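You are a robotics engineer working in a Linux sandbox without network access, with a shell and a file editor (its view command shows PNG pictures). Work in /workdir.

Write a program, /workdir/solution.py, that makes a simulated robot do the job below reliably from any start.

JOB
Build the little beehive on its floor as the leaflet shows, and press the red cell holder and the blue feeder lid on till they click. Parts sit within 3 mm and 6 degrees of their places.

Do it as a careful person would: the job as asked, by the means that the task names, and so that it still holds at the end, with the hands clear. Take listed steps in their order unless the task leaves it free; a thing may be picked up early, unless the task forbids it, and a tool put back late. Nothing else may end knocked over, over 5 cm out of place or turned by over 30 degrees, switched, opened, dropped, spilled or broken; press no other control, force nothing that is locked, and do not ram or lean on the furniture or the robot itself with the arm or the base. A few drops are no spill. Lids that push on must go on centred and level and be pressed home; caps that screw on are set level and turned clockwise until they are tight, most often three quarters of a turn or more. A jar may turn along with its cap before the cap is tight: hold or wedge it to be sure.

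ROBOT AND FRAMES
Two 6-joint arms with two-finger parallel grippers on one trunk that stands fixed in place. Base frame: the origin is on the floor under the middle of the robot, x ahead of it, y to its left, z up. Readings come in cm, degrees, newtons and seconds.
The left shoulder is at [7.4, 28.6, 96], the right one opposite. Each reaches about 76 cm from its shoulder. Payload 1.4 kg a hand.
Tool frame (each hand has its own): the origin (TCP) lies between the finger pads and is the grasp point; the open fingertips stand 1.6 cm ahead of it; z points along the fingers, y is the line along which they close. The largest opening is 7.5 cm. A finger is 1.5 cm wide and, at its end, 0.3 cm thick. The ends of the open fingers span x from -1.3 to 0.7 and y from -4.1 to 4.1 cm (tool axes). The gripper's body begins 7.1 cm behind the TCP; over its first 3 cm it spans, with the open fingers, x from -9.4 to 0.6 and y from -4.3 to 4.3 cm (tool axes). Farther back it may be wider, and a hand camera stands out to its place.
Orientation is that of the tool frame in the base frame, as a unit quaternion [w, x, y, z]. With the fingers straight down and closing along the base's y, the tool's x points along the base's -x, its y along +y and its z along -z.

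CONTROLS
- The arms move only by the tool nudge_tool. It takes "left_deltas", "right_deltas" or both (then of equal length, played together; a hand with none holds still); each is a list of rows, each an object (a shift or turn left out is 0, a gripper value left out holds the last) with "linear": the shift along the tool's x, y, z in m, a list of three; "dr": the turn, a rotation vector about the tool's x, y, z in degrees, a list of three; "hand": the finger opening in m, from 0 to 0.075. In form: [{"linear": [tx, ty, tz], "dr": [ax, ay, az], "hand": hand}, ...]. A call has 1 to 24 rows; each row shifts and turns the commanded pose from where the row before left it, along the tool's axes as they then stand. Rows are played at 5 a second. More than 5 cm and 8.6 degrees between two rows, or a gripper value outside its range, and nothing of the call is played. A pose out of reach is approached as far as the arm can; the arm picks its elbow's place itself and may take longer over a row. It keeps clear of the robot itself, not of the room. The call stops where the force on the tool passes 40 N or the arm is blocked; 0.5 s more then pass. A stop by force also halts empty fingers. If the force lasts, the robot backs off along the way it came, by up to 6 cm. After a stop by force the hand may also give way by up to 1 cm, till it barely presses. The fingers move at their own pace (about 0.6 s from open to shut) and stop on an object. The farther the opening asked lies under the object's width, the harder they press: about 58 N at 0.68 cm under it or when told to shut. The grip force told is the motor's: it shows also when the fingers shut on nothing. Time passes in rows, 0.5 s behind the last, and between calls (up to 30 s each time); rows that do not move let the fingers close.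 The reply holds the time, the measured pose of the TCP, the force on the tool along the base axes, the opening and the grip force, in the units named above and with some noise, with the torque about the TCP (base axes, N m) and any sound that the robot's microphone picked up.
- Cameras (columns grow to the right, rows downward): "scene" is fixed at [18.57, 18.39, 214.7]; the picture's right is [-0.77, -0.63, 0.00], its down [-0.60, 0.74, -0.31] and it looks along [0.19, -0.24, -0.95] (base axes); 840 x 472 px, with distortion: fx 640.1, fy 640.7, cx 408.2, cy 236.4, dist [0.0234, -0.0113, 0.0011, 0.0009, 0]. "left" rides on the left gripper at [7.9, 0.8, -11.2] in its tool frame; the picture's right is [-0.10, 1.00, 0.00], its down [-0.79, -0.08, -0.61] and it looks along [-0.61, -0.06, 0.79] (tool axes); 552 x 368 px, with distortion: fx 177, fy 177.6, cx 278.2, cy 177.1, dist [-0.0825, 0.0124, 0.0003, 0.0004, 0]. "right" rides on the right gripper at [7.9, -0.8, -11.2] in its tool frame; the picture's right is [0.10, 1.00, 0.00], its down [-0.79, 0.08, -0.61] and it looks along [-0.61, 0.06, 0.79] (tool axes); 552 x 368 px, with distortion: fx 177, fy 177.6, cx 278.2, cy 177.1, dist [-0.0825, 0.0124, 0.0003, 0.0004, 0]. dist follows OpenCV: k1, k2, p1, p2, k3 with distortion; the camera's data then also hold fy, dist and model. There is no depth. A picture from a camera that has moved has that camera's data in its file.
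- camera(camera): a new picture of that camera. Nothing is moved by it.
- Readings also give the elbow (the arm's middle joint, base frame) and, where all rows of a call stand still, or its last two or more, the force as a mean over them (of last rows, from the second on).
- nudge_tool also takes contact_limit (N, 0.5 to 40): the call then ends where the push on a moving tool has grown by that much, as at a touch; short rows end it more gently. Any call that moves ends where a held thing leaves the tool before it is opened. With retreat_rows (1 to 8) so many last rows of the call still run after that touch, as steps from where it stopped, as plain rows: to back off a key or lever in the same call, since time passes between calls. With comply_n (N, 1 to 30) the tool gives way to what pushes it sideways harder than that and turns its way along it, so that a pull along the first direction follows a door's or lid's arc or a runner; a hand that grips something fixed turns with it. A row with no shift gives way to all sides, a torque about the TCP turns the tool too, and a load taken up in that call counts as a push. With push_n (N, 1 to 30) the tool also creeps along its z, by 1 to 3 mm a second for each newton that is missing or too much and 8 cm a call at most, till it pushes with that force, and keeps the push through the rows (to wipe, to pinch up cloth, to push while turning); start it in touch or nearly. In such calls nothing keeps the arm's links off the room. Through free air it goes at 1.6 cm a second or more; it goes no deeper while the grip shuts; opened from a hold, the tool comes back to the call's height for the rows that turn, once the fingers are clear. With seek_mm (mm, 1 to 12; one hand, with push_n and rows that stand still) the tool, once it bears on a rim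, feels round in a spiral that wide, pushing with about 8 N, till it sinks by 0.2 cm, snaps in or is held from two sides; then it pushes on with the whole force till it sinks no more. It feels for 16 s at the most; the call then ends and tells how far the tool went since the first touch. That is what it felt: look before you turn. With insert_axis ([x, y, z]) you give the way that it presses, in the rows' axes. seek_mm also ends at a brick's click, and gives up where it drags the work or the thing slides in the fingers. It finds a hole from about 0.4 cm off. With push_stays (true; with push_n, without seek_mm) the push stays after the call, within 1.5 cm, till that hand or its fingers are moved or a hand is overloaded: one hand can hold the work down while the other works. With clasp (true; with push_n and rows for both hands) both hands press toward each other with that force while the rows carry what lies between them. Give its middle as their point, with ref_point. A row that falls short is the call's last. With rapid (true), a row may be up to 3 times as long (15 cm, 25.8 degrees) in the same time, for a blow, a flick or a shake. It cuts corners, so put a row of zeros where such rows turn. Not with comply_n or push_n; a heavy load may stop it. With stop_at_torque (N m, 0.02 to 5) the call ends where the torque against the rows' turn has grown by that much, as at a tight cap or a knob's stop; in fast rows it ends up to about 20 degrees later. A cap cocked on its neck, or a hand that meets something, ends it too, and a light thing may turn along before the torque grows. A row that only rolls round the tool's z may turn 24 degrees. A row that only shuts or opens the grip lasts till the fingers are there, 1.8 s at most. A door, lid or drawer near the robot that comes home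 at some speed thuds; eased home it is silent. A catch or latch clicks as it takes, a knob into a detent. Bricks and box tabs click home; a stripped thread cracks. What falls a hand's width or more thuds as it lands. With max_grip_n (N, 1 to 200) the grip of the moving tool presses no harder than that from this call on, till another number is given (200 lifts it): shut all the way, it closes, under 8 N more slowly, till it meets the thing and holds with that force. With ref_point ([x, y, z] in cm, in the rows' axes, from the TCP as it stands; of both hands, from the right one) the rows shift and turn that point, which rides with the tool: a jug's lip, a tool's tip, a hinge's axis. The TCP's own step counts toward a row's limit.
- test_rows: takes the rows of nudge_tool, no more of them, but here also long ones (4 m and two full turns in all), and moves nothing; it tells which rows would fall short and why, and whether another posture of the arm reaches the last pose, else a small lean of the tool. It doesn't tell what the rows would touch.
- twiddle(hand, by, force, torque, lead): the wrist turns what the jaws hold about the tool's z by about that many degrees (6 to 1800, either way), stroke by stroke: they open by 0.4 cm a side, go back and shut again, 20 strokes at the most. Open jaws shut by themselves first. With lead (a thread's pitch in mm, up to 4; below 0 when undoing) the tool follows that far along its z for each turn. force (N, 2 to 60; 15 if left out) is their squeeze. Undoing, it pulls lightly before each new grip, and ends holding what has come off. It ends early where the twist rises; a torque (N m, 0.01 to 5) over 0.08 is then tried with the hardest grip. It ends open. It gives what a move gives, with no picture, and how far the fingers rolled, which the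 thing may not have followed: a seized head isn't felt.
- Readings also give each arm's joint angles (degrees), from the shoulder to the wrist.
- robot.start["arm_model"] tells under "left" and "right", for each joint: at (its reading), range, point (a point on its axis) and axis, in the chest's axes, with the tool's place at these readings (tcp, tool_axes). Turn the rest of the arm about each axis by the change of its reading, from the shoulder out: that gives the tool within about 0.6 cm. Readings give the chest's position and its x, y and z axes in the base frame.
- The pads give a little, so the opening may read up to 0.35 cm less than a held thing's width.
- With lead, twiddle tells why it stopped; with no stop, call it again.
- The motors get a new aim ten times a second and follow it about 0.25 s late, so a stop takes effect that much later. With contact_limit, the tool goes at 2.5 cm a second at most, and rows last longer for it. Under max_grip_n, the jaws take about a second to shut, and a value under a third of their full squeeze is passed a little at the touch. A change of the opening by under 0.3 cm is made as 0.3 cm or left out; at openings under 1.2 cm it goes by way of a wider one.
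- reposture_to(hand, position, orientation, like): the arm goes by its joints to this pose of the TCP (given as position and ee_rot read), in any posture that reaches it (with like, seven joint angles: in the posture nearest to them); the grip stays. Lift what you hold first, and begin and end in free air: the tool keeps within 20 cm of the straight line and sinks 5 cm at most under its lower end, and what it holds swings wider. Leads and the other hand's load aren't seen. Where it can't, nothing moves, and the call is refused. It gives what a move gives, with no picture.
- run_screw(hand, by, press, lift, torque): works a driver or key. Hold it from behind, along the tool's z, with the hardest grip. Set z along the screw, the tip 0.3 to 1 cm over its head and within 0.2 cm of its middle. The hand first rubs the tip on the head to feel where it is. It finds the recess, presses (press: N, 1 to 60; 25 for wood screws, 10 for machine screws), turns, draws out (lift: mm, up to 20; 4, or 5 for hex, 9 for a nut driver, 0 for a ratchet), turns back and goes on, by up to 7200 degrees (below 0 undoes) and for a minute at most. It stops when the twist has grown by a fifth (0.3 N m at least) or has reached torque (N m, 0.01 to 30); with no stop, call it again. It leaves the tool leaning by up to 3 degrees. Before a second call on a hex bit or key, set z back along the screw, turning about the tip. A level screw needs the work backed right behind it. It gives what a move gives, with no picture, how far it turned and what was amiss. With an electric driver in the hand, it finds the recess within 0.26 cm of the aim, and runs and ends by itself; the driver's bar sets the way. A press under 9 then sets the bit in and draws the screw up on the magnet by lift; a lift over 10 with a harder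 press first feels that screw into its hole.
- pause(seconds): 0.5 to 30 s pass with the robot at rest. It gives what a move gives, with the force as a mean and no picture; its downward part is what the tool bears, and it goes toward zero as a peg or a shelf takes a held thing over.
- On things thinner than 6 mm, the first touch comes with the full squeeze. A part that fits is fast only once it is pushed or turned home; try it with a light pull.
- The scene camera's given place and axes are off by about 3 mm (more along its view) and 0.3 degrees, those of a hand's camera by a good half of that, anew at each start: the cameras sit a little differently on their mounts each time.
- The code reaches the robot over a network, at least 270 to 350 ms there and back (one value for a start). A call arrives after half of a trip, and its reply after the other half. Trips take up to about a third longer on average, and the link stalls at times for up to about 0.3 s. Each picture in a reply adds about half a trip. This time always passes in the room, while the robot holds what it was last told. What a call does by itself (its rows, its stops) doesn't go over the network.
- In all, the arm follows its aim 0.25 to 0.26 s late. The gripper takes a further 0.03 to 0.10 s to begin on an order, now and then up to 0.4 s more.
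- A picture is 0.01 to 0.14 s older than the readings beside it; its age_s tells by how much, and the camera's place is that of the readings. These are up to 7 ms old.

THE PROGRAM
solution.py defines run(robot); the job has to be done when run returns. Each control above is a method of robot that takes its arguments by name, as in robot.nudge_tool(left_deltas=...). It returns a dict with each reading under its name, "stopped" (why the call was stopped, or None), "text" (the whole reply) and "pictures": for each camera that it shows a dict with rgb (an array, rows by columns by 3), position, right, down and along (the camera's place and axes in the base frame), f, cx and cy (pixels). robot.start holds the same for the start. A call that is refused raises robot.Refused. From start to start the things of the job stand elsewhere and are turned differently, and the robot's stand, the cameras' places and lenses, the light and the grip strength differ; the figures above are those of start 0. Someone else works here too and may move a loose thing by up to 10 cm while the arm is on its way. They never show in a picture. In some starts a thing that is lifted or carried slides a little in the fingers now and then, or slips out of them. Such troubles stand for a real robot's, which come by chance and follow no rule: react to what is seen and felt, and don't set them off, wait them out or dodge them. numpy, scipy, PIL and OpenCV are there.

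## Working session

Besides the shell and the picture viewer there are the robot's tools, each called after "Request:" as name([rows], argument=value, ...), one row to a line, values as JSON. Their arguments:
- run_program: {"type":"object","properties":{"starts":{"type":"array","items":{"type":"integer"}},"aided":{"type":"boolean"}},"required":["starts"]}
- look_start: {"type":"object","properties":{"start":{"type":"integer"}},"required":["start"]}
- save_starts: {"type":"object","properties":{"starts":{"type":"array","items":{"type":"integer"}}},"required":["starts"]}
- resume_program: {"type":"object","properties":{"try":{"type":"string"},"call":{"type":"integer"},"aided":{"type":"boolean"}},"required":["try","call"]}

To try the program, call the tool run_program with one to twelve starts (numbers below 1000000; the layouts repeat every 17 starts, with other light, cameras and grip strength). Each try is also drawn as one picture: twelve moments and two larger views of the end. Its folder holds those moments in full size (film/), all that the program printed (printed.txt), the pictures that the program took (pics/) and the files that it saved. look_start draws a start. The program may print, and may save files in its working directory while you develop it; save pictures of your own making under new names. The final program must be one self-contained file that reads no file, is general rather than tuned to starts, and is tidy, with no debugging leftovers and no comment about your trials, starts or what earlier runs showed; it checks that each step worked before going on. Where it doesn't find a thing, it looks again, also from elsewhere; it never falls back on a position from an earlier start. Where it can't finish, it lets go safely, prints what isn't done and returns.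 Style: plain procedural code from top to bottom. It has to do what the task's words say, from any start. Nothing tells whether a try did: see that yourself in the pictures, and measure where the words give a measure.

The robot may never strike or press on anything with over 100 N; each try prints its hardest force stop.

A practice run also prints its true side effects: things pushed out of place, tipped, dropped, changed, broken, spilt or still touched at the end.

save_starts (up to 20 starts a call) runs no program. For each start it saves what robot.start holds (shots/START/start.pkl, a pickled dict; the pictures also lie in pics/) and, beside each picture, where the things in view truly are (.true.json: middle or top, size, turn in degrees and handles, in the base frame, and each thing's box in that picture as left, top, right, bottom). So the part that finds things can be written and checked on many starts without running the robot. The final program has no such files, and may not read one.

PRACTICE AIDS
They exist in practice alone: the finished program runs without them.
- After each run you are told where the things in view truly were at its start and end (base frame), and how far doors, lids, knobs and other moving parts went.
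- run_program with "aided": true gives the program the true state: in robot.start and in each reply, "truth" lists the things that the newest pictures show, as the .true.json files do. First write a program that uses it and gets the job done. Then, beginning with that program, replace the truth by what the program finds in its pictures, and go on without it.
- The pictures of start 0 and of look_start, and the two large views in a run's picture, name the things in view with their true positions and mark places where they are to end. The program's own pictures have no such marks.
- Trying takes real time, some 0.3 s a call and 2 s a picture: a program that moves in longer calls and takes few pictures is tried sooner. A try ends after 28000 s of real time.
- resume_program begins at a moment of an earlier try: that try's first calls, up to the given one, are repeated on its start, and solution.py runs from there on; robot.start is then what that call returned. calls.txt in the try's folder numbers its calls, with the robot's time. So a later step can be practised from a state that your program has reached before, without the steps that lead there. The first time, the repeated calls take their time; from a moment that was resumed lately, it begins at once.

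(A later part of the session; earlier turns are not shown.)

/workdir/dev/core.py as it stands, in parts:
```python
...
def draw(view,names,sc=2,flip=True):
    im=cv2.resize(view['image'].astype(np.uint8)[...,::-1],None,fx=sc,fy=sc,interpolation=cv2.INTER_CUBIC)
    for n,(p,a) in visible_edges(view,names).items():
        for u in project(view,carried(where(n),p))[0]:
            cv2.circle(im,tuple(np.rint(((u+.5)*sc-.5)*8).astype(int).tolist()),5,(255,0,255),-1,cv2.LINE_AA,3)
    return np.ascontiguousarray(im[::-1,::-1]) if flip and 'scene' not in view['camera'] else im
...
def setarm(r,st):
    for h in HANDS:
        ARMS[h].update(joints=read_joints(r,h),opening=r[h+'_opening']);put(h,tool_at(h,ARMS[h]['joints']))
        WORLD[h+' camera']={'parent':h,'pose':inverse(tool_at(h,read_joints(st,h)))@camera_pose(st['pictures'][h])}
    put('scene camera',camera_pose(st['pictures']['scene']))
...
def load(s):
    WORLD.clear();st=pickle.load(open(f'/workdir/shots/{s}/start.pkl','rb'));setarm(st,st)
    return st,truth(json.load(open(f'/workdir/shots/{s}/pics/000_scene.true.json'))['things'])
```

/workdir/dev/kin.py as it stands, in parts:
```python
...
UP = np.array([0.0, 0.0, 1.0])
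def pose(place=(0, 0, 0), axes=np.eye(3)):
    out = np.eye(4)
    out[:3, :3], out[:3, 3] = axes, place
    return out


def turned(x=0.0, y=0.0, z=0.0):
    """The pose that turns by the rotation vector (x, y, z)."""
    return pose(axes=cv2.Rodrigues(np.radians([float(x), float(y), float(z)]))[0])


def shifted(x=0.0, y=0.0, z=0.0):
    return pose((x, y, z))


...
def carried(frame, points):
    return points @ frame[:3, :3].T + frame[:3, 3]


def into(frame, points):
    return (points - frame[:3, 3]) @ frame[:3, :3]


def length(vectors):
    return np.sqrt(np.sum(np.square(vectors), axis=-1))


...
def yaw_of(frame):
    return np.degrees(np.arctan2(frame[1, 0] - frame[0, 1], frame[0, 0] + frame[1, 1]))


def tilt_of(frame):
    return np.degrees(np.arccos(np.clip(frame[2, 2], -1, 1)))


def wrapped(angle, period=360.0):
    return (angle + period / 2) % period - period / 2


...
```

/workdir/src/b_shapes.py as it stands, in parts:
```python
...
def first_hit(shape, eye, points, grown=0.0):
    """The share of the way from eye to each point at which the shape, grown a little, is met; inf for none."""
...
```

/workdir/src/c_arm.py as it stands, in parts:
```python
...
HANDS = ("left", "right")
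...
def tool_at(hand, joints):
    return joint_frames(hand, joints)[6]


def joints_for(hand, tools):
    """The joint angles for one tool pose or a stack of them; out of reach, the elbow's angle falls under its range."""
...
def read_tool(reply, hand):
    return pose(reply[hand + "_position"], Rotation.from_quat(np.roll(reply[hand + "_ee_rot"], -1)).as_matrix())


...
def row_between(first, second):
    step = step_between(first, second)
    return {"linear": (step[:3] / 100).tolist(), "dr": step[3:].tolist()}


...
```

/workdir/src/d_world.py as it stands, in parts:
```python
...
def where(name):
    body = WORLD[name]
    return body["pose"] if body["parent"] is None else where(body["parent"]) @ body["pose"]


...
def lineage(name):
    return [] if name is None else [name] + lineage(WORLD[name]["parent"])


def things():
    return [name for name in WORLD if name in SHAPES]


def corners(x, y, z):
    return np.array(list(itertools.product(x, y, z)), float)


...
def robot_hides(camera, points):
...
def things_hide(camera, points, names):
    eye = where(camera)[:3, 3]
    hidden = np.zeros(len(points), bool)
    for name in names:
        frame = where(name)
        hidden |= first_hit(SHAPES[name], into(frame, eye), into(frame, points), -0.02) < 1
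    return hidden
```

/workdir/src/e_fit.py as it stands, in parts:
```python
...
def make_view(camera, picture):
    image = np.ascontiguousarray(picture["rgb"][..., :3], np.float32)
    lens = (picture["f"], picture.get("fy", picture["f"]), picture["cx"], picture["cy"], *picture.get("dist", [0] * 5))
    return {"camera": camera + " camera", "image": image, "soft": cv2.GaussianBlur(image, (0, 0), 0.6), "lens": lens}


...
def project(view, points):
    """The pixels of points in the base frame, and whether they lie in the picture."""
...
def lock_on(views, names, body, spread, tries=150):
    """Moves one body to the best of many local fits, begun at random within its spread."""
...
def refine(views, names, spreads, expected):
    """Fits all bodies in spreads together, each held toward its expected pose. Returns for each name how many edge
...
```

View /workdir/v/s.png

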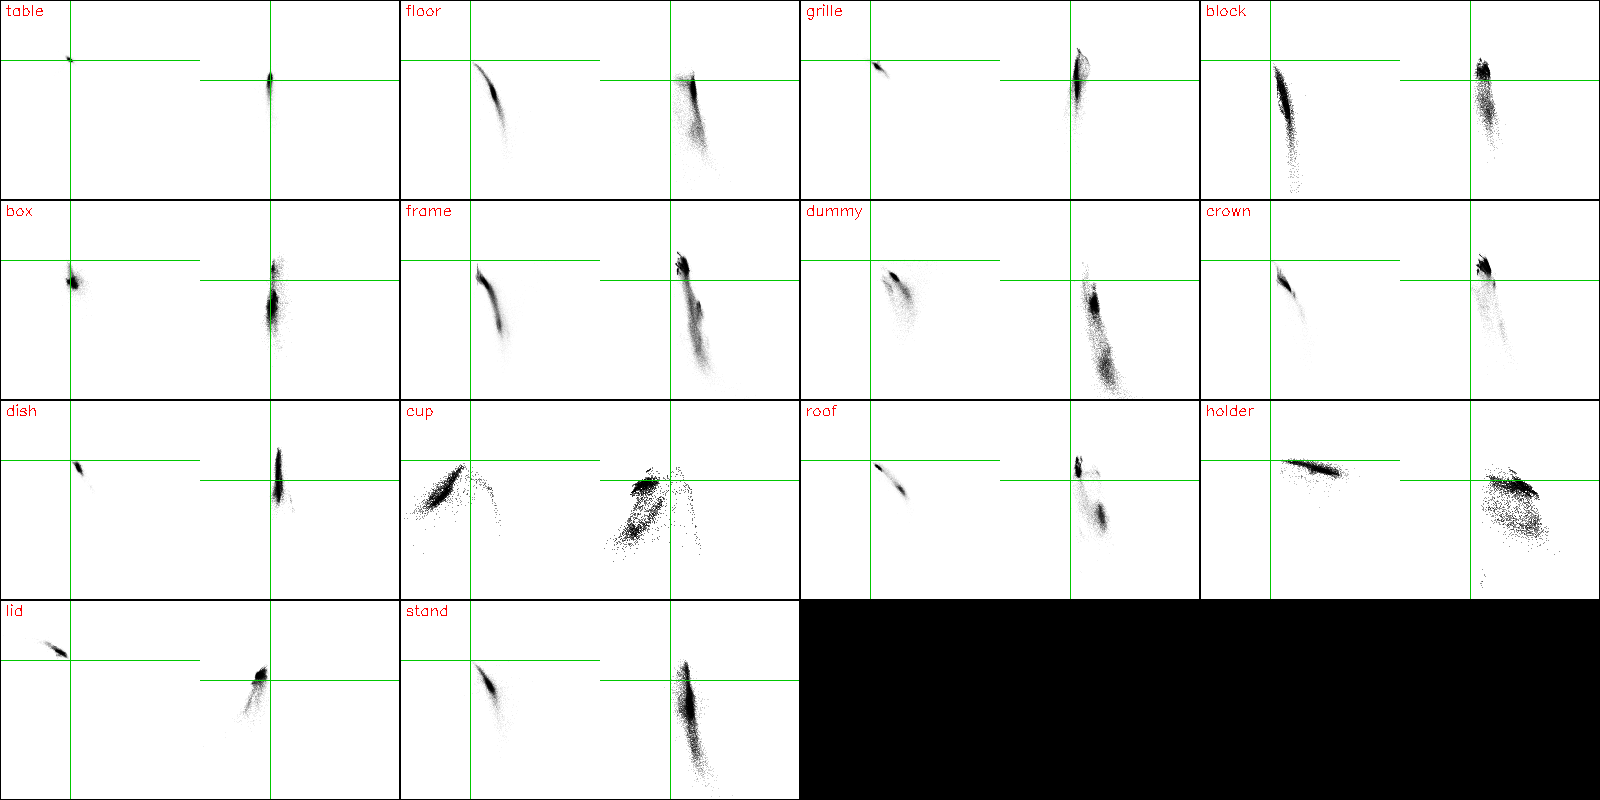

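```bash
cd /workdir; python - <<'EOF'
import pickle,numpy as np
np.set_printoptions(precision=2,suppress=True)
D=pickle.load(open('dev/col.pkl','rb'))
for n,L in D.items():
    F=np.vstack([l[np.random.permutation(len(l))[:300]] for l in L]);o=np.argsort(F[:,2]);N=len(o)
    print(n,*[np.median(F[o[int(a*N):int(b*N)]],0) for a,b in((.02,.1),(.1,.3),(.3,.6),(.6,.85),(.85,.98))])
EOF
cat > src/g_find.py <<'EOF'


# ------------------------------------------------------------------------------------------------------ finding things
# A tint is (log red/green, log blue/green, log brightness), less that of the table. A colour runs from shade to light.

COLOURS = {"table": ((0.0, 0.0, -0.7), (0.0, 0.0, 0.2)), "grey": ((0.14, -0.16, -0.5), (0.11, -0.09, 0.5)),
           "pine": ((0.36, -0.62, 0.0), (0.14, -0.24, 0.35)), "brown": ((0.55, -1.1, -1.2), (0.33, -0.38, -0.05)),
           "dark": ((0.55, -0.6, -1.8), (0.36, -0.25, -0.4)), "yellow": ((0.3, -1.5, -0.8), (0.14, -0.45, 0.25)),
           "sage": ((0.03, -0.43, -1.0), (0.04, -0.3, 0.25)), "green": ((-0.7, -0.75, -1.1), (-0.27, -0.36, 0.05)),
           "red": ((1.05, -0.2, -0.7), (0.55, -0.08, 0.05)), "blue": ((-0.38, 0.26, -0.6), (-0.13, 0.11, 0.15))}
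PAINT = {"floor": ["brown"], "grille": ["grey"], "block": ["yellow"], "box": ["sage"], "dummy": ["dark", "brown"],
         "crown": ["pine"], "holder": ["red"], "dish": ["grey"], "cup": ["green"], "lid": ["blue"], "leaflet": ["grey"],
         "roof": ["grey"], **dict.fromkeys(FRAMES + ["stand"], ["pine", "brown", "dark"])}
TABLE_TINT = {}


def table_grid(x, y, spacing):
    return corners(np.arange(*x, spacing), np.arange(*y, spacing), (TABLE,))


def tint_of(colours):
    logs = np.log(np.maximum(colours, 0) + 10)
    return np.stack([logs[..., 0] - logs[..., 1], logs[..., 2] - logs[..., 1], logs.mean(axis=-1)], axis=-1)


def values_at(image, pixels):
    rows, columns = image.shape[:2]
    return image[np.clip(np.rint(pixels[..., 1]).astype(int), 0, rows - 1),
                 np.clip(np.rint(pixels[..., 0]).astype(int), 0, columns - 1)]


def learn_table_tint(view):
    """Takes the commonest bluish tint in the middle of the work area as the table's."""
    points = table_grid((35, 70), (-40, 40), 1.0)
    pixels, inside = project(view, points)
    tints = tint_of(values_at(view["soft"], pixels[inside & ~robot_hides(view["camera"], points)]))
    blueness = tints[:, 1] - tints[:, 0]
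    tint = np.median(tints[blueness >= np.percentile(blueness, 75)], axis=0)
    TABLE_TINT[view["camera"]] = np.median(tints[np.argsort(length((tints - tint)[:, :2]))[:len(tints) // 3]], axis=0)


def colour_shares(view, colours):
    """For picture values: the share of each of COLOURS, along a new last axis."""
    tints = (tint_of(colours) - TABLE_TINT[view["camera"]]).astype(np.float32)
    likely = []
    for ends in np.array(list(COLOURS.values()), np.float32):
        width = 0.035 + 0.1 * length(ends.mean(axis=0)[:2])
        shade, light = ends / (width, width, 0.3)
        away = tints / (width, width, 0.3) - shade
        along = np.clip(away @ (light - shade) / np.sum((light - shade) ** 2), 0, 1)
        distance = length(away - along[..., None] * (light - shade))
        likely.append((1 + distance ** 2 / 6) ** -4.5 / width ** 1.5)
    return np.stack(likely, axis=-1) / (sum(likely) + 0.15)[..., None]


def paint_of(name):
    return np.isin(list(COLOURS), PAINT[name]).astype(np.float32)


def family(name):
    return [other for other in things() if name in lineage(other)]


def top_samples(name):
    """Points on top of a thing and of what it carries, with their paints, and pairs of low and high points just beside
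    it. They are given from the point on the table under its origin, in the base's axes."""
    members = family(name)
    foot = np.r_[where(name)[:2, 3], TABLE]
    extent = np.vstack([carried(where(member), SHAPES[member]["points"]) for member in members])[:, :2]
    low, high = extent.min(axis=0) - 1.5, extent.max(axis=0) + 1.5
    grid = table_grid((low[0], high[0]), (low[1], high[1]), 0.25).reshape(len(np.arange(low[0], high[0], 0.25)), -1, 3)
    sky = foot + 5000 * UP
    hits = np.array([first_hit(SHAPES[member], into(where(member), sky), into(where(member), grid.reshape(-1, 3)))
                     for member in members]).reshape(-1, *grid.shape[:2])
    height = np.maximum(5000 * (1 - hits.min(axis=0)), 0).astype(np.float32)
    near, far = (cv2.dilate(height, cv2.getStructuringElement(cv2.MORPH_ELLIPSE, (size, size))) for size in (5, 7))
    core = np.flatnonzero(cv2.erode(height, np.ones((3, 3))) > 0)
    ring = np.flatnonzero((near == 0) & (far > 0))
    core, ring = (RANDOM.permutation(cells)[:60] for cells in (core, ring))
    grid = grid.reshape(-1, 3) - foot
    paints = np.array([paint_of(members[index]) for index in hits.argmin(axis=0).ravel()[core]])
    return (grid[core] + np.outer(height.ravel()[core], UP), paints,
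            np.array([grid[ring], grid[ring] + np.outer(far.ravel()[ring], UP)]))


def open_pixels(view, names):
    """A map of where the picture shows neither the robot nor these things."""
    fx, fy, cx, cy, *distortion = view["lens"]
    rows, columns = view["image"].shape[:2]
    pixels = corners(np.arange(1.5, rows, 4), np.arange(1.5, columns, 4), (0,))[:, None, 1::-1].copy()
    rays = cv2.undistortPoints(pixels, np.array([[fx, 0, cx], [0, fy, cy], [0, 0, 1]]), np.array(distortion, float))
    eye = where(view["camera"])
    rays = np.c_[rays[:, 0], np.ones(len(rays))] @ eye[:3, :3].T
    points = eye[:3, 3] + rays * np.minimum((eye[2, 3] - TABLE) / np.maximum(-rays[:, 2], 1e-6), 400)[:, None]
    hidden = robot_hides(view["camera"], points) | things_hide(view["camera"], points, names)
    return ~cv2.resize(hidden.reshape(len(np.arange(1.5, rows, 4)), -1).astype(np.uint8), (columns, rows)).astype(bool)


def colour_match(view, samples, feet, shown):
    """For each foot: how much more of the thing's colour lies on it than beside it, and what share of it shows."""
    core, paints, ring = samples
    if "shares" not in view:
        view["shares"] = colour_shares(view, view["soft"])
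    pixels, inside = project(view, feet[:, None] + core)
    seen = inside & values_at(shown, pixels)
    on = np.sum(np.sum(values_at(view["shares"], pixels) * paints, axis=-1) * seen, axis=1) / (seen.sum(axis=1) + 1)
    pixels, inside = project(view, feet[:, None, None] + ring)
    beside = np.where(inside & values_at(shown, pixels), values_at(view["shares"], pixels) @ paints.max(axis=0), 0.1)
    return on - beside.min(axis=1).mean(axis=1), seen.mean(axis=1)


def candidates(view, name, shown, spots, count):
    """The poses on the table, turned about the upright from the thing's present one, that its colours speak for."""
    samples = top_samples(name)
    level = shifted(-where(name)[0, 3], -where(name)[1, 3]) @ where(name)
    few = (samples[0][:12] * (0.6, 0.6, 1), samples[1][:12], samples[2][:, :1] * 100)
    spots = spots[colour_match(view, few, spots, shown)[0] > 0.1]
    fold = 1 if name == "leaflet" or tilt_of(level) > 10 else len(PARTS[name]["turns"]) if name in PARTS else 2
    scored = []
    for yaw in np.arange(0, 360 / fold, 15):
        turn = turned(z=yaw)
        match, share = colour_match(view, (carried(turn, samples[0]), samples[1], carried(turn, samples[2])), spots, shown)
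        score = match * np.minimum(share / 0.7, 1)
        scored += [(score[i], yaw, spots[i]) for i in np.argsort(-score)[:40] if score[i] > 0.2]
    chosen = []
    for _, yaw, spot in sorted(scored, key=lambda entry: -entry[0]):
        if len(chosen) < count and all(length(spot - other) > 2.5 or abs(wrapped(yaw - turn, 360 / fold)) > 20
                                       for turn, other in chosen):
            chosen.append((yaw, spot))
    return [shifted(*spot[:2]) @ turned(z=yaw) @ level for yaw, spot in chosen]


def table_spread(name, shift, turn):
    """The spread of a thing that stands on the table."""
    if tilt_of(where(name)) > 10:
        return np.array([shift] * 3 + [turn / 2] * 3)
    return np.array([shift, shift, 1e-3, 1e-3, 1e-3, 1e-3 if name in PARTS and PARTS[name]["round"] else turn])


def search(view, name, rest):
    """Looks for a thing, lying as in the pose rest, all over one picture. Returns a score and the best pose."""
    put(name, rest)
    members = family(name)
    shown = open_pixels(view, [other for other in things() if other not in members])
    size = length(SHAPES[name]["high"] - SHAPES[name]["low"])
    best = 0.0, rest
    for start in candidates(view, name, shown, table_grid((15, 90), (-56, 50), min(0.3 + size / 25, 1.5)), 5):
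        put(name, start)
        for share in (1.0, 0.4):
            lock_on([view], members, name, table_spread(name, 0.6 * share, 6 * share))
        counts = np.array(list(refine([view], members, {name: table_spread(name, 0.5, 4)}, {name: where(name)}).values()))
        match, share = colour_match(view, top_samples(name), np.array([[*where(name)[:2, 3], TABLE]]), shown)
        score = match[0] * min(share[0] / 0.6, 1) * (counts[:, 0] @ counts[:, 1]) / (counts[:, 0].sum() + 4)
        best = max(best, (score, where(name)), key=lambda entry: entry[0])
    return best
EOF
cat > dev/tf.py <<'EOF'
from core import *
ims=[]
for s in map(int,sys.argv[1:]):
    st,T=load(s);v=make_view('scene',st['pictures']['scene']);learn_table_tint(v);t=time.time();out=[]
    for n in ['box','roof','leaflet','crown','floor','stand','dish','grille','lid','block','holder','cup']:
        rest=shifted(z=74)
        if n=='leaflet': rest=shifted(z=74)@turned(x=55)@shifted(y=15.5)
        if n=='stand':
            put(n,rest)
            for k,p in IN_STAND.items(): put(k,rest@p,'stand')
        sc,P=search(v,n,rest);put(n,P)
        if n in T:
            fold=len(PARTS[n]['turns']) if n in PARTS else 2
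            e=length((P-T[n])[:2,3]);a=abs(wrapped(yaw_of(P)-yaw_of(T[n]),360/fold))*(fold<3)
            out.append(f"{n[:3]} {sc:.2f}"+(f" BAD({e:.0f},{a:.0f})" if e>1.8 or a>5 else ''))
        else: out.append(f'lea {sc:.2f} t{tilt_of(P):.0f} z{P[2,3]:.0f}')
        if sc<.2:
            for k in family(n): del WORLD[k]
    print(s,round(time.time()-t),' '.join(out),flush=True)
    cv2.imwrite(f'v/f{s}.png',draw(v,things(),1))
EOF
export OMP_NUM_THREADS=1 OPENBLAS_NUM_THREADS=1; (python dev/tf.py 0 1 2 3 4 5 6 7 8 > /tmp/a.txt 2>&1 & python dev/tf.py 9 10 11 12 13 14 15 16 >/tmp/b.txt 2>&1; wait); cat /tmp/a.txt /tmp/b.txt
```

```text
table [-0.01  0.   -0.32] [-0.01  0.01 -0.12] [-0.    0.   -0.01] [ 0.01 -0.    0.05] [ 0.01 -0.    0.09]
floor [ 0.48 -0.8  -1.17] [ 0.44 -0.66 -0.82] [ 0.4  -0.54 -0.28] [ 0.38 -0.54 -0.14] [ 0.37 -0.51 -0.04]
grille [ 0.12 -0.12 -0.38] [ 0.12 -0.12 -0.22] [ 0.12 -0.11 -0.03] [ 0.11 -0.09  0.16] [ 0.13 -0.09  0.34]
block [ 0.32 -1.02 -0.81] [ 0.29 -0.75 -0.56] [ 0.24 -0.71  0.02] [ 0.23 -0.7   0.18] [ 0.25 -0.65  0.26]
box [ 0.02 -0.38 -0.83] [ 0.03 -0.37 -0.64] [ 0.04 -0.38 -0.51] [ 0.07 -0.42 -0.34] [ 0.06 -0.33  0.16]
frame [ 0.49 -1.03 -1.44] [ 0.43 -0.75 -0.95] [ 0.33 -0.5  -0.37] [ 0.24 -0.37  0.24] [ 0.23 -0.35  0.36]
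dummy [ 0.64 -0.65 -1.99] [ 0.59 -0.58 -1.71] [ 0.43 -0.37 -0.74] [ 0.4  -0.28 -0.47] [ 0.4  -0.28 -0.36]
crown [ 0.29 -0.47 -0.49] [ 0.3  -0.45  0.12] [ 0.28 -0.42  0.23] [ 0.26 -0.4   0.31] [ 0.26 -0.4   0.37]
dish [ 0.14 -0.17 -0.35] [ 0.14 -0.15 -0.23] [ 0.14 -0.14 -0.  ] [ 0.13 -0.12  0.2 ] [ 0.14 -0.09  0.41]
cup [-0.63 -0.66 -1.13] [-0.54 -0.61 -0.94] [-0.4  -0.51 -0.35] [-0.42 -0.56 -0.1 ] [-0.36 -0.51 -0.02]
roof [ 0.54 -0.51 -0.9 ] [ 0.51 -0.48 -0.72] [ 0.2  -0.16 -0.08] [ 0.15 -0.12  0.18] [ 0.12 -0.1   0.33]
holder [ 0.96 -0.14 -0.99] [ 0.79 -0.11 -0.73] [ 0.89 -0.17 -0.23] [ 0.79 -0.15 -0.11] [ 0.72 -0.15 -0.02]
lid [-0.3   0.21 -0.42] [-0.19  0.16 -0.06] [-0.18  0.13  0.06] [-0.17  0.14  0.11] [-0.14  0.12  0.16]
stand [ 0.42 -0.6  -1.37] [ 0.35 -0.47 -0.8 ] [ 0.33 -0.43 -0.57] [ 0.32 -0.41 -0.34] [ 0.28 -0.37  0.03]
0 8 box 0.37 roo 0.76 lea 0.31 t52 z86 cro 0.49 flo 0.41 sta 0.48 dis 0.74 gri 0.06 BAD(24,16) lid 0.81 blo 0.61 hol 0.84 cup 0.83
1 7 box 0.26 BAD(7,25) roo 0.73 lea 0.11 t52 z87 cro 0.26 BAD(3,91) flo 0.38 sta 0.56 dis 0.52 gri 0.86 lid 0.07 BAD(42,0) blo 0.41 BAD(0,6) hol 0.88 cup 0.73
2 8 box 0.23 BAD(3,3) roo 0.20 BAD(58,63) lea 0.40 t59 z86 cro 0.15 BAD(35,89) flo 0.27 sta 0.20 BAD(6,90) dis 0.79 gri 0.49 lid 0.75 blo 0.27 BAD(2,6) hol 0.00 BAD(48,0) cup 0.85
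3 8 box 0.25 BAD(5,0) roo 0.17 BAD(53,3) lea 0.52 t60 z87 cro 0.46 flo 0.34 sta 0.59 dis 0.71 gri 0.44 lid 0.07 blo 0.63 hol 0.90 cup 0.82
4 8 box 0.27 roo 0.20 BAD(41,76) lea 0.35 t60 z87 cro 0.31 flo 0.27 lea 0.34 t0 z74 dis 0.70 gri 0.65 lid 0.20 BAD(74,0) blo 0.81 hol 0.86 cup 0.00 BAD(47,0)
5 7 box 0.12 BAD(3,70) roo 0.78 lea 0.56 t55 z86 cro 0.45 flo 0.17 BAD(31,177) sta 0.30 BAD(4,89) dis 0.33 BAD(61,0) gri 0.29 BAD(41,3) lid 0.82 blo 0.26 BAD(47,60) hol 0.22 BAD(52,0) cup 0.77
6 9 box 0.33 roo 0.58 lea 0.17 t53 z87 cro 0.51 flo 0.45 sta 0.17 BAD(49,88) dis 0.73 gri 0.21 BAD(11,34) lid 0.72 blo 0.30 BAD(43,43) hol 0.73 cup 0.43 BAD(34,0)
7 9 box 0.27 roo 0.80 lea 0.12 t59 z87 cro 0.16 BAD(47,94) flo 0.42 sta 0.55 dis 0.74 gri 0.82 lid 0.78 blo 0.29 BAD(53,90) hol 0.73 cup 0.81
8 9 box 0.45 roo 0.63 lea 0.17 t60 z87 cro 0.45 flo 0.34 lea 0.45 t0 z74 dis 0.68 gri 0.31 BAD(57,82) lid 0.71 blo 0.65 hol 0.87 cup 0.62
9 8 box 0.28 roo 0.21 BAD(63,1) lea 0.10 t58 z87 cro 0.11 BAD(47,175) flo 0.14 BAD(2,131) sta 0.21 BAD(37,88) dis 0.63 gri 0.51 lid 0.10 BAD(47,0) blo 0.67 hol 0.82 cup 0.80
10 6 box 0.27 roo 0.23 BAD(47,87) lea 0.31 t60 z87 cro 0.12 BAD(29,31) flo 0.39 sta 0.52 dis 0.59 gri 0.64 lid 0.00 BAD(47,0) blo 0.48 hol 0.64 cup 0.85
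11 7 box 0.33 roo 0.55 lea 0.35 t60 z87 cro 0.41 flo 0.35 sta 0.13 BAD(41,5) dis 0.34 BAD(10,0) gri 0.40 lid 0.03 BAD(71,0) blo 0.69 hol 0.83 cup 0.00 BAD(51,0)
12 7 box 0.21 BAD(4,23) roo 0.21 BAD(41,77) lea 0.14 t56 z87 cro 0.23 BAD(1,174) flo 0.30 lea 0.51 t0 z74 dis 0.53 gri 0.72 lid 0.15 BAD(3,0) blo 0.49 hol 0.86 cup 0.86
13 6 box 0.31 roo 0.25 BAD(56,64) lea 0.45 t61 z86 cro 0.09 BAD(45,175) flo 0.36 sta 0.46 dis 0.71 gri 0.43 BAD(41,83) lid 0.00 BAD(55,0) blo 0.22 BAD(2,3) hol 0.69 cup 0.63
14 9 box 0.26 BAD(2,0) roo 0.16 BAD(49,69) lea 0.18 t51 z86 cro 0.34 flo 0.35 lea 0.16 t0 z74 dis 0.64 gri 0.63 lid 0.00 BAD(49,0) blo 0.62 hol 0.81 cup 0.39 BAD(34,0)
15 8 box 0.17 BAD(10,4) roo 0.66 lea 0.18 t59 z87 cro 0.52 flo 0.45 sta 0.25 BAD(22,85) dis 0.47 BAD(19,0) gri 0.32 BAD(40,9) lid 0.78 blo 0.61 hol 0.90 cup 0.84
16 9 box 0.22 BAD(5,1) roo 0.20 BAD(42,48) lea 0.24 t51 z87 cro 0.13 BAD(42,8) flo 0.25 sta 0.54 dis 0.70 gri 0.51 BAD(0,9) lid 0.03 BAD(80,0) blo 0.24 BAD(57,81) hol 0.76 cup 0.80
```

```bash
cd /workdir; cat > dev/e6.py <<'EOF'
import pickle
def run(robot):
    Q={h:joints_for(h,read_tool(robot.start,h)) for h in HANDS};log=[]
    for q in ([-15,-25,110,75,0,0],[15,-25,110,75,0,0],[-20,25,55,85,0,0]):
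        rows={}
        for h in HANDS:
            g=np.array(q,float)*[1 if h=='left' else -1,1,1,1,1,1]
            P=[tool_at(h,x) for x in np.linspace(Q[h],g,17)];rows[h+'_deltas']=[row_between(a,b) for a,b in zip(P,P[1:])]+[{},{}];Q[h]=g
        r=robot.nudge_tool(**rows)
        if r['stopped']: print(r['stopped'])
        log.append((r,{c:robot.camera(camera=c)['pictures'][c] for c in (('left','right','scene') if len(log)<2 else HANDS)}))
    pickle.dump((robot.start,log),open('log.pkl','wb'))
EOF
cat src/a_geometry.py src/c_arm.py dev/e6.py > solution.py
```

```text
(no output)
```

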